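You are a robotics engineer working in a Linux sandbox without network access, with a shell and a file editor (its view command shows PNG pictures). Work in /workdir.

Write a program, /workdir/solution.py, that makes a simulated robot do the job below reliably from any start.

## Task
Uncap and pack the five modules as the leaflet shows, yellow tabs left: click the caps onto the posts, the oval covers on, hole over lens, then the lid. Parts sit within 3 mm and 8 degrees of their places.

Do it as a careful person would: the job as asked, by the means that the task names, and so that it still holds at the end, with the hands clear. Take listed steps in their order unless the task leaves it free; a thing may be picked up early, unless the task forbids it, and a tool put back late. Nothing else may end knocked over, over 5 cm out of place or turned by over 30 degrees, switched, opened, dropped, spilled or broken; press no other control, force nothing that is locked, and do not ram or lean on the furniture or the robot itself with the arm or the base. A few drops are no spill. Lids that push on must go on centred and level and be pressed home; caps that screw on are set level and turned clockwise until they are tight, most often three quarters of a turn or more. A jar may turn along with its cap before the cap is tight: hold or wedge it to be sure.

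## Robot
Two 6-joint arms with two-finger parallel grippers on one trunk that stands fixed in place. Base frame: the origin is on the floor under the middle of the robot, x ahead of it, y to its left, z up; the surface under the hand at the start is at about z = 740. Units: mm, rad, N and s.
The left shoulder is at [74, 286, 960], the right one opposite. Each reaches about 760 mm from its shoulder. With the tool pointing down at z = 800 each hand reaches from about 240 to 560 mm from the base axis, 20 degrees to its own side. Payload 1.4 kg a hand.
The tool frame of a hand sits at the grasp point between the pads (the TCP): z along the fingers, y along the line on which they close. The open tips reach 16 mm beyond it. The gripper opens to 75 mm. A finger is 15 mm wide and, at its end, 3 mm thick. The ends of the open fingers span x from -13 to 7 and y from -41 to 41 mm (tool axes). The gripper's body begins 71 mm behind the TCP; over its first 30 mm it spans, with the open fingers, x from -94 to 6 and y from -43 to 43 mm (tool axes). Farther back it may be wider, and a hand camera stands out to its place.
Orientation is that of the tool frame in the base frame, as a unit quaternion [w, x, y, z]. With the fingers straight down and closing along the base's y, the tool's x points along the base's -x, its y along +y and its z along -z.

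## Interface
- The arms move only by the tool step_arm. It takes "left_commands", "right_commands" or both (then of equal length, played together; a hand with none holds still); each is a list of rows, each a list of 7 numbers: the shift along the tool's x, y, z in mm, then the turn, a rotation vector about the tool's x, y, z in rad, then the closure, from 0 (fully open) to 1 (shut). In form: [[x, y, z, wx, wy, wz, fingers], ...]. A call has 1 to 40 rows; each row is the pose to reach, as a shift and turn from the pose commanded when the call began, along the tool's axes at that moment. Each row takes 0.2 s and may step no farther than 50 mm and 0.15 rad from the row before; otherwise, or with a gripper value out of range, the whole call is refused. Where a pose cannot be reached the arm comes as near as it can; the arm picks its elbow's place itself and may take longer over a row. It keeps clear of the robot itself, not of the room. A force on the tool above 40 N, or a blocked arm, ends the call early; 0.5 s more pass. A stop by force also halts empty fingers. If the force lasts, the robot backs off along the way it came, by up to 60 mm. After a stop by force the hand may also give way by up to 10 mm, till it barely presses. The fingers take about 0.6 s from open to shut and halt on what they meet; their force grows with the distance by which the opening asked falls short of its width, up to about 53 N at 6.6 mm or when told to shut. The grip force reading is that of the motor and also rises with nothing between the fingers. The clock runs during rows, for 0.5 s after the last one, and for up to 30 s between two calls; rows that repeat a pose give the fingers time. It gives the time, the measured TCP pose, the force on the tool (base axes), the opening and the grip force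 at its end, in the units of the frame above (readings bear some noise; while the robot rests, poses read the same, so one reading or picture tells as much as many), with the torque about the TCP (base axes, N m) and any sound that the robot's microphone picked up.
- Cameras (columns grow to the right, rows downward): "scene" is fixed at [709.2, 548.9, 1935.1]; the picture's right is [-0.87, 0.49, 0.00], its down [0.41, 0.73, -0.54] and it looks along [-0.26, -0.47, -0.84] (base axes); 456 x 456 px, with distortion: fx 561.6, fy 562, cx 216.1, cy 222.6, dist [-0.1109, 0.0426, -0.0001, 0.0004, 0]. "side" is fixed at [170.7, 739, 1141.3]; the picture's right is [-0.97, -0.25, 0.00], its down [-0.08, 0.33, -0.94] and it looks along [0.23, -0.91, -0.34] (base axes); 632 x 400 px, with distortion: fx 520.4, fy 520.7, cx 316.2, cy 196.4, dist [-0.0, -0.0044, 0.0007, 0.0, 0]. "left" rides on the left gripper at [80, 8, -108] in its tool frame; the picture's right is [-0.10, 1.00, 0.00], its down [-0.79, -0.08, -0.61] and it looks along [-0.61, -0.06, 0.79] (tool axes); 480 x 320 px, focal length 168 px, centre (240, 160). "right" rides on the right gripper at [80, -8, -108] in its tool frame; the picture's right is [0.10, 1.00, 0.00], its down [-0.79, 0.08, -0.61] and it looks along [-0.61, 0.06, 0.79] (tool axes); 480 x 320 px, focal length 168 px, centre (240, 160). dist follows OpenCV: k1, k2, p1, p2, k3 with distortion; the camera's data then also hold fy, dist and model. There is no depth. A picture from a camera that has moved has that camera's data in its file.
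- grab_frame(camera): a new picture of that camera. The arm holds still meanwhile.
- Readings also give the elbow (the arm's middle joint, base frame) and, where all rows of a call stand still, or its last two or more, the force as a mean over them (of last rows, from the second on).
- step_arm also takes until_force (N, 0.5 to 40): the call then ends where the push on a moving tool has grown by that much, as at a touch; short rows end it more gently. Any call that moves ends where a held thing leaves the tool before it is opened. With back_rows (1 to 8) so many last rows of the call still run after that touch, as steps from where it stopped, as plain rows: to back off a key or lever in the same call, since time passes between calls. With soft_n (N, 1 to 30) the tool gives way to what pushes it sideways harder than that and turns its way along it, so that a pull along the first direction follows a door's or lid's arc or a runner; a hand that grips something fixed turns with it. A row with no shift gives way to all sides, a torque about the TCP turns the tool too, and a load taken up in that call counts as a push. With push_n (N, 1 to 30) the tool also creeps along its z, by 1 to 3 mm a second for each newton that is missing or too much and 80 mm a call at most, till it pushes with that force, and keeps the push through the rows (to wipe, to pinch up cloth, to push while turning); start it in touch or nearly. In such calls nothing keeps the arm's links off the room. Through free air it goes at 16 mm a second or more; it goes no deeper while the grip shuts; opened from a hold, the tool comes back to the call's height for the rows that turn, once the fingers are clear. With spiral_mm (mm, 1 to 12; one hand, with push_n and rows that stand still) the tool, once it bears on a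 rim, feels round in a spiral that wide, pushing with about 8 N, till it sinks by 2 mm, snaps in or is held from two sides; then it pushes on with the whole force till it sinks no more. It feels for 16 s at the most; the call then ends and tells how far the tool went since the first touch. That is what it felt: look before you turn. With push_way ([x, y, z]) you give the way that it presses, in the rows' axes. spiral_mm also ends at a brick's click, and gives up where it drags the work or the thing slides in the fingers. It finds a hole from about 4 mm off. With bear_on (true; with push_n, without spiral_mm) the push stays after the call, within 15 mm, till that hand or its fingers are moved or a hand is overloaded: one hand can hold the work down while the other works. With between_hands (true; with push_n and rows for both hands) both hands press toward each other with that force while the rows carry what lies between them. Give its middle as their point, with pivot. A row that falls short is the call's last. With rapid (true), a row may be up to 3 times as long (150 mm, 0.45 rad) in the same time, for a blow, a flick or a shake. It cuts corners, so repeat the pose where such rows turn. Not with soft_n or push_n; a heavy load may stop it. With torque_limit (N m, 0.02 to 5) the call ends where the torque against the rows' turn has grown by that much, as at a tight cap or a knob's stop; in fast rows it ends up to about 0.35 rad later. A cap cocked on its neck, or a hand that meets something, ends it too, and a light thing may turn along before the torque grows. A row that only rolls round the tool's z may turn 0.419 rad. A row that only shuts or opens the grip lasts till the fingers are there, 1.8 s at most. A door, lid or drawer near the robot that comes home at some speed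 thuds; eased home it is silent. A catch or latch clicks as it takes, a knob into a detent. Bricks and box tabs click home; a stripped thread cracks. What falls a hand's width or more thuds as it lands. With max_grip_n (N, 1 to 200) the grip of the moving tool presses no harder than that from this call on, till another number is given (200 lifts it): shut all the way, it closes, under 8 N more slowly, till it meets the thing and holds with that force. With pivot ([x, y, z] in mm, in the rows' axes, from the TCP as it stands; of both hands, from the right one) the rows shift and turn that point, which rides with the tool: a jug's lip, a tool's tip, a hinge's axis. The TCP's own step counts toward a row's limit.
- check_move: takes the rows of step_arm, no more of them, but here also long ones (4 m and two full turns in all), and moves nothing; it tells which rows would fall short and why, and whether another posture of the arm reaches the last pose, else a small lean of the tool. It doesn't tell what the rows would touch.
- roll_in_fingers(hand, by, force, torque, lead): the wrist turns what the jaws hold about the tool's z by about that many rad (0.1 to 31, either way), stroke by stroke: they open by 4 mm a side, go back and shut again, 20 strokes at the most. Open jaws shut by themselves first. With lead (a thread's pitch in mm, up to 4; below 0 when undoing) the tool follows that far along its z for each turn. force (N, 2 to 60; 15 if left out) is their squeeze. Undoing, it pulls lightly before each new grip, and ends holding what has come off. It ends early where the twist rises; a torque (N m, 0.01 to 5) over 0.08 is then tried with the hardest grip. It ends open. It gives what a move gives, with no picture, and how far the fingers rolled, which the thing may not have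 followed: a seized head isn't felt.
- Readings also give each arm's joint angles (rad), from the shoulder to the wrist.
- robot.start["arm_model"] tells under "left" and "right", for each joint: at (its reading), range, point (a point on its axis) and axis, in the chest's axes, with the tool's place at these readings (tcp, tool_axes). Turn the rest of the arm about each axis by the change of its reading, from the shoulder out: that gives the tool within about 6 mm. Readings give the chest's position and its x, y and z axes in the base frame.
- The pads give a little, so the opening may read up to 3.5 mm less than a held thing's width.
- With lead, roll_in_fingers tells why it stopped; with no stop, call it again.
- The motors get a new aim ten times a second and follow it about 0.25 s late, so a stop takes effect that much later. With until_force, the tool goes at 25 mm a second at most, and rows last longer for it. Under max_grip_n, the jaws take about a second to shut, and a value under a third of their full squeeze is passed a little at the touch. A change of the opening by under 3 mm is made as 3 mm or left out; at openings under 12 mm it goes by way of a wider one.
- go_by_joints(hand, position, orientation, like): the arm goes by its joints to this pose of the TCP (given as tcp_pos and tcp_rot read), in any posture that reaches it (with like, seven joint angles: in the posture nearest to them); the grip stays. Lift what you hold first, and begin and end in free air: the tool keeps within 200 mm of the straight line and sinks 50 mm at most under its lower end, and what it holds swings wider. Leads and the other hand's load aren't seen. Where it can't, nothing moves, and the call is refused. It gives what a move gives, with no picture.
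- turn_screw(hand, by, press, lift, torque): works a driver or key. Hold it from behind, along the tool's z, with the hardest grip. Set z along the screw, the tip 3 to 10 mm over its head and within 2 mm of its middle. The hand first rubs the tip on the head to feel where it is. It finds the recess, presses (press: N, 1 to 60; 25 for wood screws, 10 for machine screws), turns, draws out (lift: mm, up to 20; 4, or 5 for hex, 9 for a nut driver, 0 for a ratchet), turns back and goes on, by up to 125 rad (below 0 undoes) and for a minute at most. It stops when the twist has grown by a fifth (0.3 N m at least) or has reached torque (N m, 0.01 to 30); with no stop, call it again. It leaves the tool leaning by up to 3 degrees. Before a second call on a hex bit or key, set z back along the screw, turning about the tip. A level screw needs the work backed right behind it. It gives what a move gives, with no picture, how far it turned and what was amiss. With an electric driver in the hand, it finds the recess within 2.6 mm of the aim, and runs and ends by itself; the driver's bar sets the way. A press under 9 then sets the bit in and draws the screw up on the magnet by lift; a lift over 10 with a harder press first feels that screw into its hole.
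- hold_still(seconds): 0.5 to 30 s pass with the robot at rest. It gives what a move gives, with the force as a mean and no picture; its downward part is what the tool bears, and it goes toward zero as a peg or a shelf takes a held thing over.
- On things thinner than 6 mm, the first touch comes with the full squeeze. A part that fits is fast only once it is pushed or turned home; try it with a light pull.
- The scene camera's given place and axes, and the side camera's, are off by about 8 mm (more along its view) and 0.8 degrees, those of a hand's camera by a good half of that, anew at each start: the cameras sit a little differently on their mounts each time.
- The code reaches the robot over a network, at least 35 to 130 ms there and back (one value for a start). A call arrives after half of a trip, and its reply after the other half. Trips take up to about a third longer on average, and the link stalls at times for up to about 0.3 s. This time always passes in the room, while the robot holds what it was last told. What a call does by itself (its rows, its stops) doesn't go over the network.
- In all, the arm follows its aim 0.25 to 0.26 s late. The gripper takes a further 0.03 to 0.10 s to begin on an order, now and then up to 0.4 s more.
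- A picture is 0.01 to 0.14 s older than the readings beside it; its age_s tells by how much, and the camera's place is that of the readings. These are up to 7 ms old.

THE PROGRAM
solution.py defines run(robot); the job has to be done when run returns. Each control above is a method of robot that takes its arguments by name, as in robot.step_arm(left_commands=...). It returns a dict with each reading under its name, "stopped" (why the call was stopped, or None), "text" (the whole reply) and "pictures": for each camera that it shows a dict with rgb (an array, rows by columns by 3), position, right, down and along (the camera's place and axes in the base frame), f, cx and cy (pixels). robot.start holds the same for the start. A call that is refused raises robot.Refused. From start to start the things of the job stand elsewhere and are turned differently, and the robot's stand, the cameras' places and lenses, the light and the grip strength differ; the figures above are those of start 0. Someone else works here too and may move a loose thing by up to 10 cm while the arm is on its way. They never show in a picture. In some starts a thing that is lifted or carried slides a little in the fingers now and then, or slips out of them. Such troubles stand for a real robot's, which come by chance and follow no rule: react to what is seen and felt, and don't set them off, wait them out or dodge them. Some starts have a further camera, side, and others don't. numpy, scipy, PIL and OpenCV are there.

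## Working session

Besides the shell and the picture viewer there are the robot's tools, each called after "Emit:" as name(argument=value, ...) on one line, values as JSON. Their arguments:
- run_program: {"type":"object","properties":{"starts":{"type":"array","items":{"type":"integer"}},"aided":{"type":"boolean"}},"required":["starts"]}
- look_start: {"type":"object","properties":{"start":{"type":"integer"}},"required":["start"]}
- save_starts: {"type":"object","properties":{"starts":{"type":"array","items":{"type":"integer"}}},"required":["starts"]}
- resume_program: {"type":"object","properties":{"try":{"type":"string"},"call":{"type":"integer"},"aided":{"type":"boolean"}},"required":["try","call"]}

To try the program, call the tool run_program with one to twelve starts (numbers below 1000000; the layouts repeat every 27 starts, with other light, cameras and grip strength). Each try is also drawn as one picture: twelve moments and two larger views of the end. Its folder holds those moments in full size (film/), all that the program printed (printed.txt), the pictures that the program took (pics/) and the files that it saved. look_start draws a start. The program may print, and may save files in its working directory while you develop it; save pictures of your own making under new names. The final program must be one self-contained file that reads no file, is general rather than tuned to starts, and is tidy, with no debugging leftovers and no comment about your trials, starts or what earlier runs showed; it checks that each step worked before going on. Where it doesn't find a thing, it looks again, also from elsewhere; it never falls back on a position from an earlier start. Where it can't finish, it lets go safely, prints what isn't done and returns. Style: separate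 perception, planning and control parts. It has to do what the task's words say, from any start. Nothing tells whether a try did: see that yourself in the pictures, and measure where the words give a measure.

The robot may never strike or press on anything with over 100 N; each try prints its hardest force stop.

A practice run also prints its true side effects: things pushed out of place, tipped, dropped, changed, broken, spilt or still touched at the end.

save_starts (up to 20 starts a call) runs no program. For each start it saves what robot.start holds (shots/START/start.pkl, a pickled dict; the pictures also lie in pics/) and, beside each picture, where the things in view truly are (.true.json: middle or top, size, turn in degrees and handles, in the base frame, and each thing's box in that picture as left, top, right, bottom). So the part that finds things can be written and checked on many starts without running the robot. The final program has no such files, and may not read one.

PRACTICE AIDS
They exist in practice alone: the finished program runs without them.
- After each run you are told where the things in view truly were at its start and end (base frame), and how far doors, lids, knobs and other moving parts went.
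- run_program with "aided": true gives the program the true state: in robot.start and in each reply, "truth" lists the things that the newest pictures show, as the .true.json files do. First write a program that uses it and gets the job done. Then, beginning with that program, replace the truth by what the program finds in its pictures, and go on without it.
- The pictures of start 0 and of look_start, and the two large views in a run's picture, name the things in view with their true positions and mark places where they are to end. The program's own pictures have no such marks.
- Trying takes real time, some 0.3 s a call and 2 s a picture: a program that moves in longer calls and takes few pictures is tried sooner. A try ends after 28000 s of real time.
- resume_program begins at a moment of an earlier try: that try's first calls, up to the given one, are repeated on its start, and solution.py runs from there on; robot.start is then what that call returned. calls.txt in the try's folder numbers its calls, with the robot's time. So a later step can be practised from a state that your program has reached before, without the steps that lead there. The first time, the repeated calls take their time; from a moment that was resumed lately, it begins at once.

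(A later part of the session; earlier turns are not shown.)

```bash
cd /workdir && cat src/h_job.py
```

```text
# ======================================================================================
# The job
# ======================================================================================

class Job(Hands):
    """The steps of the leaflet, one after the other, each tried again if it goes wrong."""

    STEPS = {BLISTER: "the blister in its nest", CAP: "caps on the posts", MODULE: "modules in the pockets",
             COVER: "covers on the modules", LID: "the lid on the blister"}
    SOURCES = {CAP: (CAP, CAPPED)}
    SWEEP = {"left": [(300, 180), (300, 400), (470, 400), (470, 180)],
             "right": [(250, -50), (230, -250), (230, -420), (400, -450), (400, -250), (580, -400), (580, -150)]}
    OUTSKIRTS = {"left": [(620, 350), (430, 30)], "right": [(680, -200), (680, -450), (520, -560)]}
    PATIENCE = 10       # the mishaps that are put up with in one step of the leaflet

    def __init__(self, robot):
        super().__init__(robot)
        self.sweeps, self.disturbed = 0, False
        self.survey_due, self.leads = True, []      # whether something has to be looked for, and where things were lost

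    # ---- getting to know the bench

    def prepare(self):
        """Find the plate, and learn the errors of cameras and arms."""
        pictures, shots = dict(self.link.reading["pictures"]), []
        for attempt in range(4):
            for arm in self.arms:
                mount, share = find_mount(pictures[arm.side], arm.read_pose)
                arm.mount = mount if share > 0.6 or arm.mount is None else arm.mount
                dbg('  mount %.2f' % share)  # DEV
            self.scene.plate = guess_plate([Shot(picture) for picture in pictures.values()])
            if self.scene.plate is not None:
                self.calibration.start_over(self.scene.plate)
                shots = []
                for arm in (self.right, self.left):
                    self.stand_by(self.planner.other(arm))
                    shots.append(self.calibrate(arm))
                if min(map(len, shots)) >= 3:
                    self.calibration.fix_plate()
                    self.scene.find_leaflet(sum(shots, [])[::3])
                    return
            for arm in self.arms:
                self.travel(arm, arm.station(0.25 * attempt - 0.2, 270, 930))
            pictures = {camera: self.link.picture(camera) for camera in pictures}
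        self.scene.plate = None
        raise Trouble("the plate with the posts is not to be found")

    def sweep(self):
        """Shots of the whole bench, each time from other places."""
        aside, shots = 50 * bool(self.sweeps) * np.array([np.cos(2.4 * self.sweeps), np.sin(2.4 * self.sweeps)]), []
        for arm in self.arms:
            self.stand_by(self.planner.other(arm))
            arm.closure = 0.0
            for target in self.SWEEP[arm.side] + (self.OUTSKIRTS[arm.side] if self.sweeps else []):
                if self.view(arm, np.array([*(target + aside), TABLE_Z]), 270 - 30 * (self.sweeps % 2)):
                    shots.append(self.look(arm))
        self.sweeps += 1
        return shots

    def look_around(self, place):
        """Shots of one place from several sides."""
        arm, shots = min(self.arms, key=lambda arm: np.linalg.norm((place - arm.chain.base)[:2])), []
        self.stand_by(self.planner.other(arm))
        arm.closure = 0.0
        target = np.array([max(place[0], 240), place[1], TABLE_Z])
        for turn, lean in ((0, 20), (45, 10), (-45, 10), (0, -5)):
            if any(self.view(arm, target, distance, turn * DEG, lean * DEG, off * DEG) for distance, off in ((220, 25), (270, 10))):
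                shots.append(self.look(arm))
        return shots

    def seek(self, place):
        self.survey_due, self.disturbed, self.leads = True, True, self.leads + [place]

    def survey(self):
        """Look for what is missing: first where it was lost, then over the whole bench."""
        scene, self.survey_due, self.scene.strangers = self.scene, False, []
        for lead in self.leads[-2:] + [None] * 2:
            shots = self.sweep() if lead is None else self.look_around(lead)
            if not shots:
                continue
            if lead is None and len(scene.trays) < len(TRAY_SIZES):
                scene.find_trays(shots)
            scene.confirm(shots)
            for kind in (BLISTER, LID):
                if kind in scene.missing():
                    scene.find_long(shots, kind, lead)
            if MODULE in scene.missing():
                scene.find_in_pockets(shots)
            kinds = [kind for kind in scene.missing() if kind in (SMALL_KINDS if self.disturbed else (CAPPED, COVER))]
            scene.find_small(shots, [posture for kind in kinds for posture in (kind.postures if self.disturbed else [kind])])
            for thing in scene.things: show(self, 'survey', thing) if thing.seat is None else 0  # DEV
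            if not scene.missing():
                self.leads = []
                return

    # ---- seats

    def free_seats(self, kind):
        seats = [seat for seat in range(1 if kind.long else 5) if not self.scene.seated(kind, seat)]
        return [seat for seat in seats if kind is not COVER or self.scene.seated(MODULE, seat)]

    def unfastened(self, kind):
        return [thing for thing in self.scene.things if thing.kind is kind and thing.seat is not None and not thing.home]

    def best_seat(self, thing):
        """The free seat that is easiest to fill with this thing."""
        takings, seats = self.planner.takings(thing), self.free_seats(thing.kind)
        costs = [min(self.planner.direct(thing, self.scene.seat_pose(thing.kind, seat), takings).cost, 9) for seat in seats]
        return seats[int(np.argmin(costs))]

    def bring(self, thing):
        """Take the thing and carry it to a seat, or to a free spot from where that is easier."""
        seat = self.best_seat(thing)
        self.deliver(self.take(thing, lambda thing: self.planner.carry(thing, self.scene.seat_pose(thing.kind, seat))), seat)

    def deliver(self, arm, seat):
        thing = arm.load
        plan = self.planner.carry(thing, self.scene.seat_pose(thing.kind, seat))
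        dbg('  deliver', thing.kind.name, seat, 'cost %.1f' % plan.cost, plan.final)  # DEV
        if plan.final and thing.kind is LID:
            self.close_pack(arm, plan.goal)
        elif plan.final:
            self.seat(arm, seat, plan.goal)
        else:
            self.set_down(arm, self.planner.parking(arm) if plan.goal is None else plan.goal)

    def seat(self, arm, seat, goal):
        """Put the load into its seat, press it home and see that it is there."""
        thing, kind, clicks = arm.load, arm.load.kind, self.link.clicks
        spot = self.planner.touch_spot(arm, goal) if kind is COVER else None
        if spot is not None:
            self.find_foot(arm, spot)
        self.work_in(arm, goal, self.scene.seated(MODULE, seat) if kind is COVER else None)
        if kind is COVER and self.link.clicks > clicks:
            self.centre(arm, goal)
        self.let_go(arm)
        thing.pose, thing.seat, thing.home = self.scene.seat_pose(kind, seat), seat, self.link.clicks > clicks
        self.move(arm, raised(arm.tool, 25), 60, 0)
        thing.home = self.link.clicks > clicks
        checkpoint(self, arm=arm.side)  # DEV
        if kind in (BLISTER, MODULE):
            self.check_seat(arm, thing)
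            thing.home = True

    def close_pack(self, arm, goal):
        """Let the lid slip over the blister by its own weight."""
        lid, seating = arm.load, SEATINGS[LID]
        self.measure_lid(arm)
        self.hover(arm, goal, seating.entry + 2.0)
        self.let_go(arm)
        lid.pose, lid.seat = goal, 0
        self.move(arm, raised(arm.tool, 30), 60, 0)
        self.inspect(arm, lid); lid.pose = goal  # DEV

    def fasten(self, thing):
        """Press a thing that lies in its seat until it clicks; if it will not, it has to be put in anew."""
        thing.presses += 1
        thing.home = self.press_home(thing, (-1, 0, 1)[thing.presses % 3] * (thing.kind is LID))
        if not thing.home and thing.presses % 3 == 0:
            if thing.kind is not COVER:
                thing.seat, thing.propped = None, thing.kind.long
                raise Trouble(f"the {thing.kind.name} does not click home")
            self.check_seat(self.planner.press(thing).arm, thing)
            thing.home = True

    # ---- the steps

    def uncap(self, capped):
        """Pull the cap off between the hands, click it onto a post, and put the bare module by."""
        clicks = self.link.clicks
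        holder = self.grip(capped, self.planner.lift)
        taker = self.planner.other(holder)
        if self.link.clicks > clicks and self.leaves_module(holder):
            cap = self.note_uncapped(holder)
            self.check_load(holder, fresh=True)
            return self.deliver(holder, self.best_seat(cap))
        module = self.join(self.lift(holder), MODULE, CONTACTS, 40)
        self.met = {arm.side: (arm.q, arm.slack) for arm in self.arms}
        self.pull_apart(holder, taker)
        self.scene.things.append(module)
        cap = self.note_uncapped(holder)
        self.stand_by(taker)
        self.check_load(holder, fresh=True)
        self.deliver(holder, self.best_seat(cap))
        self.put_by(self.hand_back(taker))

    def leaves_module(self, holder):
        """Lift a cap that the squeeze alone has popped off; true if its module is seen to stay behind."""
        frame, views = holder.load.level, self.planner.side_views(holder, holder.tool, behind=True)
        self.move(holder, raised(holder.tool, 22), 30)
        for tool in views[:3]:
            self.travel(holder, tool)
            module = self.scene.identify([self.look(holder).masked([holder.load.hull], 3)], frame, (MODULE,), 12)
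            dbg('    left behind', module and module.score)  # DEV
            if module:
                self.scene.things.append(module)
                return True
        return False

    def note_uncapped(self, holder):
        """From now on this hand holds a cap alone; gives that cap."""
        self.scene.forget(holder.load)
        holder.load, holder.load_pose = Thing(CAP, holder.load.pose), holder.load_pose @ pose(CAP_ON_MODULE * UP)
        self.scene.things.append(holder.load)
        return holder.load

    def put_by(self, arm):
        """Set a bare module down where it is handy for the pocket that will be its own."""
        seat = self.free_seats(MODULE)[len(self.scene.loose(MODULE)) - 1]
        plan = self.planner.relay(arm.load, self.scene.seat_pose(MODULE, seat), self.planner.takings(arm.load))
        self.set_down(arm, self.planner.parking(arm) if plan.goal is None else plan.goal)

    def turn_over(self, overturned):
        """Pass a cap or a cover that lies upside down to the other hand, which sets it down the right way up."""
        giver, kind = self.take(overturned, self.planner.lift), overturned.kind
        overturned.kind, giver.load_pose = kind.upright, giver.load_pose @ kind.rest
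        try:
            thing = self.join(giver, kind.upright, COVER_RING if kind.upright is COVER else CAP_DISC, 30)
        finally:
            overturned.kind, giver.load_pose = kind, giver.load_pose @ inverse(kind.rest)
        self.scene.forget(overturned)
        self.scene.things.append(thing)
        self.let_go(giver, 8)
        self.draw_back(giver, -thing.pose[:3, 2])
        self.stand_by(giver)
        taker = self.planner.other(giver)
        self.set_down(taker, self.planner.parking(taker))

    def stand_up(self, thing):
        """Take a toppled thing, tip it back as far as the hand allows, and let it settle on its foot."""
        arm = self.grip(thing, self.planner.lift)
        self.move(arm, raised(arm.tool, 22), 50)
        goal = self.planner.parking(arm, righting(inverse(arm.load_pose)))
        self.travel(arm, self.holding(arm, goal, 25))
        self.feel_load(arm)
        self.move(arm, self.holding(arm, goal, -5), 20)
        self.let_go(arm, 8)
        self.move(arm, raised(arm.tool, 40))
        self.scene.forget(thing)
        self.seek(thing.place)

    def handling(self, kind):
        if kind.upright is not kind:
            return self.stand_up if kind in TOPPLED else self.turn_over
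        return self.uncap if kind is CAPPED else self.bring

    def advance(self, kind):
        """Do one piece of work toward filling the seats of this kind."""
        things = self.scene.loose(*self.SOURCES.get(kind, (kind,)))
        if self.survey_due:
            return self.survey()
        if self.unfastened(kind):
            return self.fasten(self.unfastened(kind)[0])
        if not things:
            self.survey_due = self.disturbed = True
            raise Trouble(f"no {kind.name} is in sight")
        thing = min(things, key=lambda thing: (thing.failures, thing.kind is not kind, self.planner.lift(thing).cost))
        inside = [other for other in self.scene.loose(*SMALL_KINDS) if kind is BLISTER and other.lies_in(thing)]
        try:
            if inside:
                arm = self.take(inside[0], self.planner.lift)
                self.set_down(arm, self.planner.parking(arm))
            else:
                self.handling(thing.kind)(thing)
        except MISHAPS:
            thing.failures, thing.kinds = thing.failures + 1, thing.kind.postures
            raise

    def recover(self, trouble):
        """Get both hands free again, with what they hold set down."""
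        for _ in range(5):
            dbg('TROUBLE', trouble); checkpoint(self)  # DEV
            if isinstance(trouble, Lost):
                self.scene.forget(trouble.thing)
                self.seek(trouble.thing.place)
            try:
                for arm in self.arms:
                    self.rise(arm)
                    self.feel_load(arm)
                for arm in sorted(self.arms, key=lambda arm: arm.from_below):
                    if arm.from_below:
                        self.put_by(self.hand_back(arm))
                    elif arm.load:
                        self.set_down(arm, self.planner.parking(arm))
                return
            except MISHAPS as another:
                dbg('' if isinstance(another, Trouble) else 'CRASH ' + __import__('traceback').format_exc())  # DEV
                trouble = another
        raise trouble

    def undone(self):
        counts = {kind: sum(thing.kind is kind and thing.home for thing in self.scene.things) for kind in self.STEPS}
        return [text if kind.long else f"{5 - counts[kind]} {text}" for kind, text in self.STEPS.items()
                if counts[kind] < (1 if kind.long else 5)]

    def next_step(self, mishaps):
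        """The first step of the leaflet that is still open and can be worked on, or None."""
        steps = [BLISTER] if self.free_seats(BLISTER) else [kind for kind in self.STEPS if self.free_seats(kind) or self.unfastened(kind)]
        return next((kind for kind in steps if mishaps[kind] <= self.PATIENCE and (kind is not LID or len(steps) == 1)), None)

    def work(self):
        mishaps = collections.Counter()
        for _ in range(160):
            kind = self.next_step(mishaps)
            if kind is None:
                return
            try:
                self.advance(kind)
                checkpoint(self)  # DEV
            except MISHAPS as trouble:
                dbg('' if isinstance(trouble, Trouble) else 'CRASH ' + __import__('traceback').format_exc())  # DEV
                mishaps[kind] += 1
                self.recover(trouble)

    def finish(self):
        """Leave nothing in the fingers, take the hands clear, and tell what is not done."""
        for arm in self.arms:
            with contextlib.suppress(*MISHAPS):
                if arm.load:
                    self.lay_down(arm)
        for arm in self.arms:
            with contextlib.suppress(*MISHAPS):
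                self.stand_by(arm)
        print("Not done: " + ", ".join(self.undone()) if self.undone() else "All five modules are packed.")


def run(robot):
    job = Job(robot)
    try:
        job.prepare()
        job.work()
    except MISHAPS as trouble:
        print(f"Giving up: {trouble}.")
    finally:
        job.finish()
```

```bash
cd /workdir && cat src/g_skills.py | head -c 29000
```

```text
# ======================================================================================
# Control: looking, taking, handing over and pressing home
# ======================================================================================

class Seating:
    """How a kind of thing goes into its seat."""

    def __init__(self, entry, inside, leeway, squareness, push):
        self.entry = entry                  # how far it goes in
        self.inside = inside                # how much of that it has to have gone before it may be pushed
        self.leeway = np.array(leeway)      # how well it has to be aimed, along its x and y
        self.squareness = squareness        # the weights of errors in tilt and in turn, in mm per rad
        self.push = push                    # the force that takes it home


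SEATINGS = {BLISTER: Seating(5.0, 1.6, (0.45, 0.45), (50, 110), 4.0), CAP: Seating(9.3, -2.0, (0.7, 0.7), (20, 0), 27.0),
            MODULE: Seating(11.0, 1.2, (0.7, 0.7), (25, 25), 4.0), COVER: Seating(8.2, 1.2, (0.3, 0.6), (35, 35), 27.0),
            LID: Seating(6.5, 1.6, (0.35, 0.35), (20, 160), 19.0)}
FEELING = 1.6 * np.array([(0, 0), (0, 0), (1, -1), (-1, -1), (0, 1), (1, 1), (-1, 1), (0, -2), (2, 0), (-2, 0)])


class Hands:
    """What the two arms can do with the things of the scene."""

    CALIBRATION_VIEWS = [(0, 15, 290, 18), (35, 25, 240, 15), (-35, 25, 240, 15), (0, 35, 210, 12), (0, 5, 230, 30),
                         (50, 5, 220, 22), (-50, 10, 220, 22), (0, 20, 200, 16)]    # turn, lean, distance, off centre

    def __init__(self, robot):
        self.link, self.calibration = Link(robot), Calibration()
        self.left, self.right = self.arms = [Arm(self.link, side, self.calibration) for side in ("left", "right")]
        self.scene = Scene()
        self.planner = Planner(self.scene, self.arms)
        self.met = {}       # the postures in which the hands last met

    # ---- getting about

    def travel(self, arm, goal, rest=3):
        reply = arm.follow(self.planner.route(arm, goal), rest)
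        self.carry_along()
        if reply["stopped"] or np.linalg.norm((arm.tool - goal)[:3, 3]) > 15:
            raise Trouble(f"the {arm.side} hand did not get through: {reply['stopped']}")

    def move(self, arm, goal, speed=60.0, rest=3):
        reply = arm.move(goal, speed, rest)
        self.carry_along()
        if reply["stopped"]:
            raise Trouble(f"the {arm.side} hand was stopped: {reply['stopped']}")
        return reply

    def view(self, arm, target, distance, turn=0.0, lean=0.0, off=16 * DEG, tried=()):
        """Take the hand to where its camera sees the target; false if that cannot be done."""
        tool = self.planner.view(arm, target, distance, turn, lean, off, tried)
        with contextlib.suppress(Trouble):
            if tool is not None:
                self.travel(arm, tool)
                return True
        return False

    def stand_by(self, arm):
        station = arm.station(-0.5, 300, 900)
        if np.linalg.norm((arm.tool - station)[:3, 3]) > 30:
            self.travel(arm, station, 0)

    def rise(self, arm):
        """Draw a hand that is down among the things slowly up, so that it drags none of them along."""
        depth = SAFE_Z - 10 - self.planner.lowest(arm, arm.tool)
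        if depth > 3:
            self.move(arm, raised(arm.tool, min(depth, 20)), 20, 0)

    def carry_along(self):
        for arm in self.arms:
            if arm.load:
                arm.load.pose = arm.tool @ arm.load_pose

    # ---- looking

    def look(self, arm, at_other=False):
        """A shot from the hand's camera; the plate, if it is in view, corrects the arm's pose."""
        self.carry_along()
        shot, other = arm.look(), self.planner.other(arm).hulls()
        shape, hulls = self.scene.landmark()
        clear = shot.masked(hulls + other)
        if np.linalg.norm(shot.eye - apply(self.scene.plate, [-40, 0, 0])) < 300 and clear.share_seen(shape, self.scene.plate) > 0.4:
            fit = fit_shape(clear, shape, self.scene.plate, [4, 4, 4, 0.02, 0.02, 0.02], reaches=(6, 4, 2.5, 1.5))
            before = arm.tool  # DEV
            if fit.share > 0.6 and fit.matched > 50:
                arm.learn_from_plate(shot, fit)
                self.carry_along()
            dbg('    plate', fit.matched, '%.2f' % fit.share, (arm.tool - before)[:3, 3])  # DEV
        return shot if at_other else shot.masked(other)

    def calibrate(self, arm):
        """Learn the arm's errors from views of the plate; gives the shots that showed it."""
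        shots = []
        for turn, lean, distance, off in self.CALIBRATION_VIEWS:
            if self.view(arm, apply(self.scene.plate, [-35, 0, 8]), distance, turn * DEG, lean * DEG, off * DEG):
                shot = arm.look().masked(self.planner.other(arm).hulls())
                fit = search_plate(shot, BARE_PLATE, self.scene.plate)
                if fit.share > 0.6 and arm.learn_from_plate(shot, fit) < Calibration.OUTLIER:
                    self.scene.plate = self.calibration.plate()
                    shots.append(shot)
                dbg('  cal', arm.side, fit.matched, '%.2f' % fit.share, len(shots))  # DEV
        return shots

    def sight(self, arm, thing, reach):
        """Look at a loose thing and bring its pose up to date; false if it does not show."""
        shot = self.look(arm).masked(self.scene.clutter(thing), 1)
        if not thing.refine(shot, reach):
            return False
        thing.find_front(shot)
        show(self, 'sight', thing)  # DEV
        return True

    def recognise(self, arm, thing):
        """The same for a first close look: the thing may lie otherwise, or be something else, than it seemed."""
        shot = self.look(arm).masked(self.scene.clutter(thing), 1)
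        thing.doubt()
        if len(thing.kinds) > 1 or thing.kind.upright is COVER:
            found = self.scene.identify([shot], thing.pose, thing.kinds, 12)
            if found is None:
                return False
            agree = np.sign(found.pose[:3, 0] @ thing.pose[:3, 0])
            front = found.front + agree * thing.front * (found.kind is thing.kind)
            thing.kind, thing.pose, thing.front = found.kind, found.pose, front
        if not thing.refine(shot, 12, span(24 * DEG, 8 * DEG) if thing.kind.period else [0]):
            return False
        thing.find_front(shot)
        show(self, 'recognise', thing)  # DEV
        return True

    def look_over(self, arm, thing, grip):
        """Recognise the thing from beside its grasp; from other sides too, since a glare may hide its outline."""
        for tool in self.planner.side_views(arm, thing.level @ grip):
            self.travel(arm, tool)
            if self.recognise(arm, thing):
                return
        raise Lost(thing, "is not where it was")

    def inspect(self, arm, thing):
        """Look at a thing in its seat from aslant, if need be with the other hand too; true if it shows as it should."""
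        target, expected, other, eyes = thing.place + 10 * UP, thing.pose, self.planner.other(arm), []
        for looker, turn, lean in ((arm, 0, 28), (arm, 25, 18), (other, 0, 28), (arm, -25, 18)):
            self.stand_by(self.planner.other(looker))
            turn = self.planner.square_on(looker, target) + turn * DEG
            if self.view(looker, target, 230 if thing.kind.long else 150, turn, lean * DEG, tried=eyes):
                thing.pose, shot = expected, self.look(looker)
                eyes.append(shot.eye)
                seen = thing.shows_seated(shot.masked(self.scene.clutter(thing), 0) if thing.kind is BLISTER else shot)
                show(self, 'inspect %s %.1f' % (seen, thing.footing), thing)  # DEV
                if seen:
                    self.stand_by(other)
                    return True
        return False

    def check_seat(self, arm, thing):
        if self.inspect(arm, thing):
            return
        if thing.kind is BLISTER:
            thing.seat, thing.propped = None, True
            raise Trouble("the blister does not lie flat in its nest")
        raise Lost(thing, "is not in its seat")

    def feel_load(self, arm):
        thing = arm.load
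        if thing and arm.width < 2 * min(thing.kind.waist[:2]) - 5:
            arm.load = None
            raise Lost(thing, "slipped out of the fingers")

    def check_load(self, arm, fresh=False):
        """See that the load is still in the fingers, and how it sits there; gives the shot."""
        self.feel_load(arm)
        thing, kind, turns, shot = arm.load, arm.load.kind, [0.0], self.look(arm)
        if kind is MODULE and not fresh:    # its outline is lost in the shade of a pocket
            return shot
        if fresh and kind.oval and DEG < abs(kind.askew(inverse(arm.load_pose))) < 60 * DEG:
            turns = np.linspace(0, kind.askew(inverse(arm.load_pose)), 9)
        spread = [0.8, 0.2, 0.8, 0.01, 0.03, 0.03] if fresh else [0.15, 0.15, 0.15, 0.005, 0.02, 0.015]
        spin, sinking = np.kron(np.eye(2), arm.load_pose[:3, :3]), np.r_[thing.pose[2, :3], 0, 0, 0]
        before = thing.pose  # DEV
        for reach, wider, enough in ((float(len(turns) > 1), 1, 0.4 if kind is COVER and not fresh else 0.6), (7.0, 4, 0.6)):
            thing.doubt((spin.T @ np.diag(np.square(spread)) @ spin + 0.7 * np.outer(sinking, sinking)) * wider ** 2)
            if thing.refine(shot, reach, turns, enough=0.5 if kind is LID else enough):
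                if kind is MODULE:
                    thing.find_front(shot, 7 * DEG)
                arm.load_pose = inverse(arm.tool) @ thing.pose
                dbg('    in hand', wider, inverse(arm.tool)[:3, :3] @ (thing.pose - before)[:3, 3], pose_step(inverse(before) @ thing.pose)[3:] / DEG, 'askew %.1f' % (kind.askew(inverse(arm.load_pose)) / DEG))  # DEV
                show(self, 'held', thing)  # DEV
                return shot
        raise Trouble(f"the {kind.name} has shifted in the fingers")

    # ---- taking and letting go

    def close_on(self, arm, thing, squeeze):
        width, opening = thing.kind.width(inverse(thing.pose) @ arm.tool), arm.width
        arm.set_width(0, max_grip_n=squeeze)
        dbg('    closed', arm.width, 'expected %.1f' % width)  # DEV
        if not 2 * min(thing.kind.waist[:2]) - 5 < arm.width < width + 3:
            arm.set_width(opening)
            raise Trouble(f"the fingers did not close on the {thing.kind.name}")
        arm.load, arm.load_pose = thing, inverse(arm.tool) @ thing.pose
        if thing.kind.long or thing.kind is MODULE and arm.width < 2 * MODULE.waist[0] + 1:
            arm.load_pose = inverse(thing.kind.squared(inverse(arm.load_pose)))
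        arm.load_pose[1, 3] = 0.0

    def let_go(self, arm, gap=4.0):
        self.carry_along()
        arm.set_width(arm.width + 1 + 2 * gap)
        arm.load = None

    def approach(self, thing, plan_for):
        """Bring a hand close over the thing, as the plan has it, which is made anew if the thing lies otherwise."""
        for attempt in range(4):
            plan, kind, before = plan_for(thing), thing.kind, thing.pose
            if plan.arm is None:
                raise Lost(thing, "seems to be out of reach")
            arm, grip = plan.arm, plan.grasp.grips
            dbg('  plan', kind.name, arm.side, 'cost %.1f' % plan.cost, 'final', plan.final, 'lean %.0f' % (180 - tilt_of(grip) / DEG), 'askew %.0f' % (kind.askew(grip) / DEG), 'open %.1f' % plan.grasp.openings, None if plan.goal is None else plan.goal[:3, 3])  # DEV
            self.stand_by(self.planner.other(arm))
            arm.closure = 1 - plan.grasp.openings / Arm.OPEN
            self.look_over(arm, thing, grip)
            if thing.kind is not kind:
                raise Trouble(f"what seemed a {kind.name} is a {thing.kind.name}")
            if self.unmoved(thing, before):
                clear, seen = max(kind.height - apply(grip, TIP_CORNER)[2], 0), False
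                for height in (clear + 18, clear + 5):
                    self.move(arm, raised(thing.level @ grip, height))
                    seen |= self.sight(arm, thing, 3)
                if (seen or attempt > 0) and self.unmoved(thing, before, 1.6):
                    return plan
        raise Trouble(f"the {thing.kind.name} does not show clearly")

    @staticmethod
    def unmoved(thing, before, leeway=1.0):
        """Whether a plan for the thing's former pose still holds. The ends of the clear lid show only roughly."""
        change = pose_step(inverse(before) @ thing.pose)
        return np.linalg.norm(change[:2] / [4 if thing.kind is LID else 1, 1]) < 5 * leeway and abs(change[5]) < 10 * DEG * leeway

    def feel_top(self, arm, thing, goal):
        """Touch the thing's top with shut fingers; puts its height right, and gives the change."""
        opening, top = Arm.OPEN * (1 - arm.closure), thing.place[2] + thing.kind.height
        touching = raised(goal, top - apply(goal, TIP_CORNER)[2])
        self.move(arm, raised(touching, 8), 40)
        arm.settle(raised(touching, 8), 1.5, 3, (1, 1, 0.2, 10, 10, 10))
        arm.set_width(5)
        self.move(arm, raised(touching, -7), 20)
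        change = float(np.clip(hand_points(arm.tool, arm.width)[:, 2].min() - top, -4, 4))
        dbg('    top %.1f' % (hand_points(arm.tool, arm.width)[:, 2].min() - top), (arm.tool - touching)[:3, 3], arm.force)  # DEV
        self.move(arm, raised(touching, change + 6), 40, 0)
        arm.set_width(opening)
        thing.pose = raised(thing.pose, change)
        return change

    def grip(self, thing, plan_for):
        """Shut a hand on a thing where it lies; gives that arm."""
        plan = self.approach(thing, plan_for)
        arm, goal, gap = plan.arm, thing.level @ plan.grasp.grips, plan.grasp.gaps
        if thing.kind is CAPPED:    # the fingers must take the cap alone, or their squeeze may pop it off
            goal = raised(goal, self.feel_top(arm, thing, goal))
        arm.settle(raised(goal, (arm.tool - goal)[2, 3]), 0.3 * gap + 0.6, 4, (1, 1, 0.2, 10, 10, 10))
        dbg('    hovering', (arm.tool - goal)[:3, 3])  # DEV
        self.move(arm, goal, 30)
        dbg('    arrived', (arm.tool - goal)[:3, 3])  # DEV
        arm.settle(goal, 2.0 if thing.kind is LID else min(0.3 * gap + 0.2, 1.0))
        dbg('    settled', (arm.tool - goal)[:3, 3])  # DEV
        self.close_on(arm, thing, thing.kind.squeeze)
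        return arm

    def lift(self, arm):
        self.move(arm, raised(arm.tool, 22), 50)
        self.check_load(arm, fresh=True)
        overhang = ROBOT_FRONT + 15 - arm.load.hull[:, 0].min()
        if overhang > 0:
            self.move(arm, shifted(arm.tool, [overhang, 0, 0]), 40, 0)
        return arm

    def take(self, thing, plan_for):
        """Pick a thing up; gives the arm that has it."""
        return self.lift(self.grip(thing, plan_for))

    # ---- setting down

    def push(self, arm, force, point, shares=(0.3, 0.55, 0.8, 1.0)):
        """Push harder and harder; true if something clicked."""
        base, lead, last, clicks = arm.aim_q, arm.force_lead(force, point), 0.0, self.link.clicks
        for share in shares:
            aims = base + np.outer([(last + share) / 2, share, share, share], lead)
            reply = arm.send(arm.spaced(np.clip(aims, arm.q - arm.BLOCKED, arm.q + arm.BLOCKED)))
            last = share
            dbg('    push %.0f' % (share * np.linalg.norm(force)), arm.force, arm.tool[:3, 3], arm.width)  # DEV
            if self.link.clicks > clicks or reply["stopped"]:
                break
        return self.link.clicks > clicks

    def relax(self, arm):
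        arm.send(arm.spaced([arm.q] * 2))
        self.carry_along()

    def holding(self, arm, goal, height=0.0):
        """The tool's pose with the load this high over its goal."""
        return raised(goal @ inverse(arm.load_pose), height)

    def lower_onto(self, arm, goal):
        """Stand the load on a spot; false if something turns out to lie there."""
        thing = arm.load
        if not thing.kind.long:
            self.travel(arm, self.planner.side_views(arm, self.holding(arm, goal), behind=True)[0])
            if self.scene.note_strangers(self.look(arm).masked([thing.hull], 4), goal[:3, 3]):
                return False
        self.travel(arm, self.holding(arm, goal, 28))
        self.feel_load(arm)
        self.look(arm)
        self.move(arm, self.holding(arm, goal, -3), 25)
        self.relax(arm)
        dbg('    stands', (thing.pose - goal)[:3, 3])  # DEV
        if thing.place[2] < goal[2, 3] + 7:
            return True
        self.scene.strangers.append(Block(goal, thing.kind.size[0] + 12, thing.kind.size[1] + 12, 20))
        self.move(arm, raised(arm.tool, 20), 30, 0)
        return False

    def set_down(self, arm, goal):
        """Leave the load on this spot, or on another if that is taken."""
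        thing = arm.load
        self.stand_by(self.planner.other(arm))
        goals = (self.planner.parking(arm) if attempt else goal for attempt in range(4))
        goal = next((goal for goal in goals if self.lower_onto(arm, goal)), None)
        if goal is None:
            raise Trouble(f"there is no free spot for the {thing.kind.name}")
        self.let_go(arm)
        thing.pose, thing.propped = flat_pose(*thing.place[:2], goal[2, 3], yaw_of(thing.pose)), False
        thing.kinds = (thing.kind.upright,) if thing.kind is OVERTURNED_COVER else (thing.kind,)
        self.move(arm, raised(arm.tool, 40))
        self.recognise(arm, thing)

    def lay_down(self, arm):
        """Get rid of the load, whichever way up it is held, close over a free spot."""
        self.stand_by(self.planner.other(arm))
        tool, spots = arm.station(0.0, 330, 900), self.planner.free_spots(arm.load)[0][:, :3, 3]
        spot = spots[np.linalg.norm(spots - tool[:3, 3], axis=1).argmin()]
        tool = pose(spot, tool[:3, :3])
        tool = raised(tool, spot[2] - self.planner.lowest(arm, tool) - 6)
        self.travel(arm, tool)
        self.let_go(arm)
        self.move(arm, raised(arm.tool, 40))

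    def find_foot(self, arm, spot):
        """Stand the load on a known floor for a moment: one camera cannot tell how deep in the fingers it sits."""
        thing = arm.load
        self.travel(arm, self.holding(arm, spot, 12))
        self.check_load(arm)
        self.move(arm, self.holding(arm, spot, -6), 15)
        ray = thing.place - self.look(arm).eye
        error = ray * (spot[2, 3] - thing.place[2]) / ray[2]
        dbg('    foot', error, 'tips %.1f' % (hand_points(arm.tool, arm.width)[:, 2].min() - spot[2, 3]), arm.force)  # DEV
        if np.linalg.norm(error) < 6:
            arm.load_pose = inverse(arm.tool) @ shifted(thing.pose, error)
        self.move(arm, raised(arm.tool, 26), 40, 0)

    def take_aim(self, arm, goal, aside, below):
        """Hold the load square, where a dip will take it into the mouth of its seat; gives that mouth.

        A module below it is loose in its pocket, so its place is taken from every new picture.
        """
        kind, seating, mouth = arm.load.kind, SEATINGS[arm.load.kind], goal
        tilt, gap = hook(kind, inverse(arm.load_pose)), 6.0 if kind is COVER else 4.5
        for attempt in range(7):
            shot = self.check_load(arm)
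            if below:
                tracked = track_tab(shot, below.pose)
                below.pose = below.pose if tracked is None else tracked
                goal = raised(below.pose, COVER_ON_MODULE)
            mouth, point = raised(goal, seating.entry) @ pose([*(aside * seating.leeway), 0]), arm.load_pose[:3, 3]
            start = self.holding(arm, shifted(mouth, -gap * arm.downward(point)) @ tilt)
            if np.linalg.norm((start - arm.tool)[:3, 3]) > 4.5:
                self.move(arm, raised(start, 1), 30)
                continue
            square = arm.settle(start, 1.0, 4, (0.12, 0.12, 0.12, *np.repeat(seating.squareness, (2, 1))))
            if arm.aim_dip(point, mouth, gap, seating.leeway) and (square or attempt > 3):
                break
        return mouth

    def work_in(self, arm, goal, below=None):
        """Dip the load gently into its seat, or a little beside that if it does not go in, and push it down."""
        thing, seating, clicks = arm.load, SEATINGS[arm.load.kind], self.link.clicks
        for attempt, aside in enumerate(FEELING):
            if attempt == 0 or below and attempt % 3 == 0:
                if below:
                    self.check_seat(arm, below)
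                over = raised(below.pose, COVER_ON_MODULE) if below else goal
                self.travel(arm, self.holding(arm, over @ hook(thing.kind, inverse(arm.load_pose)), seating.entry + 18))
            n = _logged.n  # DEV
            mouth = self.take_aim(arm, goal, aside, below)
            checkpoint(self, arm=arm.side, goal=goal) if not aside.any() else 0  # DEV
            arm.dip(arm.load_pose[:3, 3], mouth[2, 3] - (5.5 if thing.kind is COVER else 4.0))
            if self.link.clicks > clicks:
                return
            self.check_load(arm)
            dbg('    DIP', thing.kind.name, aside, 'calls', _logged.n - n, (pose_step(inverse(mouth) @ thing.pose) / [1, 1, 1, DEG, DEG, DEG]).round(1), '%.1f' % (thing.footing - mouth[2, 3]), pair(thing.place) if below else '')  # DEV
            if thing.footing < mouth[2, 3] - seating.inside and self.push_in(arm, goal):
                return
            self.move(arm, raised(arm.tool, max(mouth[2, 3] - thing.place[2], 0) + 6), 20)
        raise Trouble(f"the {thing.kind.name} finds no way into its seat")

    def push_in(self, arm, goal):
        """Take the load the rest of the way; true if it clicks or is seen to be down."""
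        thing, force, clicks = arm.load, SEATINGS[arm.load.kind].push, self.link.clicks
        self.move(arm, self.holding(arm, goal, -1), 12)
        if self.link.clicks == clicks:
            self.push(arm, -force * UP, thing.place, (0.3, 0.5, 0.7, 0.85, 1.0) if force > 5 else (1.0,))
        self.relax(arm)
        try:
            self.check_load(arm)
        except Trouble:
            if self.link.clicks == clicks:
                raise
        dbg('    DOWN', thing.kind.name, (pose_step(inverse(goal) @ thing.pose) / [1, 1, 1, DEG, DEG, DEG]).round(1), '%.1f' % (thing.footing - goal[2, 3]), self.link.clicks - clicks)  # DEV
        return self.link.clicks > clicks or thing.footing < goal[2, 3] + 0.55 * SEATINGS[thing.kind].entry

    def centre(self, arm, goal):
        """Slide a covered module to the middle of its pocket."""
        with contextlib.suppress(Trouble):
            for _ in range(3):
                if np.linalg.norm((arm.load.place - goal[:3, 3])[:2]) < 1.3 and abs(yaw_of(inverse(goal) @ arm.load.pose)) < 3 * DEG:
                    return
                arm.settle(self.holding(arm, goal, 1.0), 0.9, 5)
                self.check_load(arm)
                dbg('    centred', (pose_step(inverse(goal) @ arm.load.pose) / [1, 1, 1, DEG, DEG, DEG]).round(1))  # DEV

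    def measure_lid(self, arm):
        """See exactly how the clear lid sits in the fingers: it shows best before a red tray."""
        for tool in self.planner.over_tray(arm):
            self.travel(arm, tool)
            self.feel_load(arm)
            frame = gauge_lid(self.look(arm), arm.load.pose)
            if frame is not None:
                dbg('    gauged', pose_step(inverse(arm.load.pose) @ frame) / [1, 1, 1, DEG, DEG, DEG])  # DEV
                arm.load_pose = inverse(arm.tool) @ frame
                return

    def hover(self, arm, goal, height):
        """Hold the lid exactly over its seat, where there is but a millimetre of play."""
        self.travel(arm, self.holding(arm, goal, height + 32))
        self.look(arm)
        self.move(arm, self.holding(arm, goal, height + 1), 20)
        for _ in range(5):
            self.look(arm)
            if arm.settle(self.holding(arm, goal, height), 0.45, 8, (1, 1, 0.3, 20, 20, 70)):
                break
        self.feel_load(arm)
        self.carry_along()
        dbg('    hovers', pose_step(inverse(goal) @ arm.load.pose) / [1, 1, 1, DEG, DEG, DEG])  # DEV
        checkpoint(self, arm=arm.side, goal=goal)  # DEV

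    def press_home(self, thing, wipe=0):
        """Press on the top of a thing with the shut finger tips; true if it clicked.

        With wipe (1 or -1) the tips first draw it lightly to and fro along its length, for it to drop into place.
        """
        plan, top = self.planner.press(thing), thing.level
        if plan.arm is None:
            raise Trouble(f"no hand can press the {thing.kind.name} home")
        arm, clicks, point = plan.arm, self.link.clicks, apply(top, thing.kind.height * UP)
        self.stand_by(self.planner.other(arm))
        arm.closure = 1.0
        self.travel(arm, raised(top @ plan.grasp.grips, 14))
        self.look(arm)
        self.move(arm, top @ plan.grasp.grips, 20)
        light = 6.0 * abs(wipe)
        for change in [-light * UP] + [wipe * sideways * top[:3, 0] for sideways in (6.0, -14.0, 8.0)] if wipe else ():
            self.push(arm, change, point, (0.5, 1.0))
        if self.link.clicks == clicks:
            self.push(arm, (light - SEATINGS[thing.kind].push) * UP, point)
        self.relax(arm)
        self.move(arm, raised(arm.tool, 25), 60, 0)
        return self.link.clicks > clicks

    # ---- from hand to hand

    def join(self, holder, kind, shape, squeeze):
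        """Let the other hand take hold of the holder's load from the far side, where it shows this shape."""
        thing, taker = holder.load, self.planner.other(holder)
        place, grasp = self.planner.meeting(holder, Grasps.facing(kind, inverse(holder.load_pose)))
        side = -np.sign(grasp.grips[2, 2])
        dbg('  meeting', place[:3, 3], place[:3, 2])  # DEV
        self.travel(holder, place @ inverse(holder.load_pose))
        self.check_load(holder)
        seen = Thing(kind, thing.pose)
        seen.doubt([4, 4, 3, 0.01, 0.01, 0.2])

        def waiting(behind):
            return seen.pose @ pose(behind * side * UP) @ grasp.grips

        def see(reach, turns=(0.0,)):
            before = seen.pose
            if not seen.refine(self.look(taker, True), reach, turns, shape):
                raise Trouble(f"the {taker.side} hand does not see the {thing.kind.name} in the other")
            grasp.grips = flat_pose(0, 0, 0, -yaw_of(inverse(before) @ seen.pose)) @ grasp.grips
            dbg('    taker sees', pose_step(inverse(thing.pose) @ seen.pose) / [1, 1, 1, DEG, DEG, DEG], np.sqrt(np.diag(seen.covariance))[:3])  # DEV

        taker.closure = 1 - grasp.openings / Arm.OPEN
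        self.travel(taker, waiting(45))
        with self.backing_off(taker):
            see(12, np.arange(0, np.pi, 10 * DEG) if shape is CONTACTS else [0.0])
            face = 0.0 if side < 0 else kind.height
            overlap = (side * (face - apply(grasp.grips, [TIP_CORNER, TIP_CORNER * [-1, 1, 1]])[:, 2])).max()
            self.move(taker, waiting(overlap + 10))
            see(3)

            in_holder = inverse(holder.tool) @ seen.pose
            taker.set_width(12)
            self.move(taker, waiting(overlap - 7), 20)
            gap = side * (inverse(holder.tool @ in_holder) @ taker.tool - grasp.grips)[2, 3] - overlap
            dbg('    touch: gap %.1f' % gap, 'holder moved', (holder.tool @ in_holder - seen.pose)[:3, 3], taker.force, holder.force)  # DEV
            in_holder = in_holder @ pose(side * gap * UP)
            seen.pose = holder.tool @ in_holder
            self.move(taker, waiting(overlap + 8), 40, 0)
            taker.set_width(grasp.openings)

            seen.pose = holder.tool @ in_holder
            seen.doubt([2, 2, 0.3, 0.005, 0.005, 0.03])
            see(3)
            self.move(taker, waiting(0), 25)
            taker.settle(waiting(0), 1.0)
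            self.feel_load(holder)
            self.close_on(taker, seen, squeeze)
        return seen

    @contextlib.contextmanager
    def backing_off(self, arm):
        """If anything goes wrong near the other hand, this one draws back the way it came."""
        try:
            yield
        except Trouble:
            self.draw_back(arm, -arm.tool[:3, 2])
            raise

    def draw_back(self, arm, way, distance=45.0):
        self.move(arm, shifted(arm.tool, distance * way), 50, 0)

    def pull_apart(self, holder, taker):
        """Draw the holder's part off the taker's, along the axis of the latter."""
        axis, before = taker.load.pose[:3, 2], holder.tool - taker.tool
        popped = self.push(holder, 50 * axis, holder.load.place, (0.11, 0.22, 0.33, 0.45, 0.6, 0.8, 1.0))
        if not popped and ((holder.tool - taker.tool - before)[:3, 3] @ axis < 12 or taker.width < 18):
            self.relax(holder)
            self.let_go(taker, 8)
            self.draw_back(taker, -axis)
            raise Trouble("the cap does not come off")
        self.draw_back(hol
```

```bash
cd /workdir && cat src/g_skills.py | tail -c +28900
```

```text
_back(taker, -axis)
            raise Trouble("the cap does not come off")
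        self.draw_back(holder, axis)

    def hand_back(self, giver):
        """Pass a module that is held from below to the other hand, in the postures in which they met."""
        module, taker = giver.load, self.planner.other(giver)
        give, take = (arm.tool_at(*self.met[arm.side]) for arm in (giver, taker))
        place = give @ giver.load_pose
        axis = place[:3, 2]
        take = place @ self.planner.square_grip(taker, MODULE, place, inverse(place) @ take)
        taker.closure = 1 - 48 / Arm.OPEN
        self.stand_by(taker)
        self.travel(giver, shifted(give, -20 * axis), 0)
        self.move(giver, give)
        giver.settle(give)
        self.feel_load(giver)
        self.travel(taker, shifted(take, 60 * axis))
        with self.backing_off(taker):
            self.move(taker, shifted(take, 20 * axis), 50)
            taker.settle(shifted(take, 20 * axis), 1.5, 4)
            before = module.pose
            module.find_front(self.look(taker, True))
            giver.load_pose = giver.load_pose @ inverse(before) @ module.pose
            self.close_on_head(taker, module, take, axis)
        self.let_go(giver, 8)
        self.draw_back(giver, -axis)
        self.stand_by(giver)
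        return taker

    def close_on_head(self, arm, module, grip, axis):
        """Take a module by its head; where the fingers meet its wider base, they try again farther out."""
        for out in (1.0, 3.0, 5.0, 7.0, -2.0):
            self.move(arm, shifted(grip, out * axis), 25)
            arm.settle(shifted(grip, out * axis), 1.0, 5)
            self.carry_along()
            module.pose = shifted(module.pose, (out - 1) * axis)
            with contextlib.suppress(Trouble):
                return self.close_on(arm, module, MODULE.squeeze)
        raise Trouble("the fingers do not close on the module's head")
```

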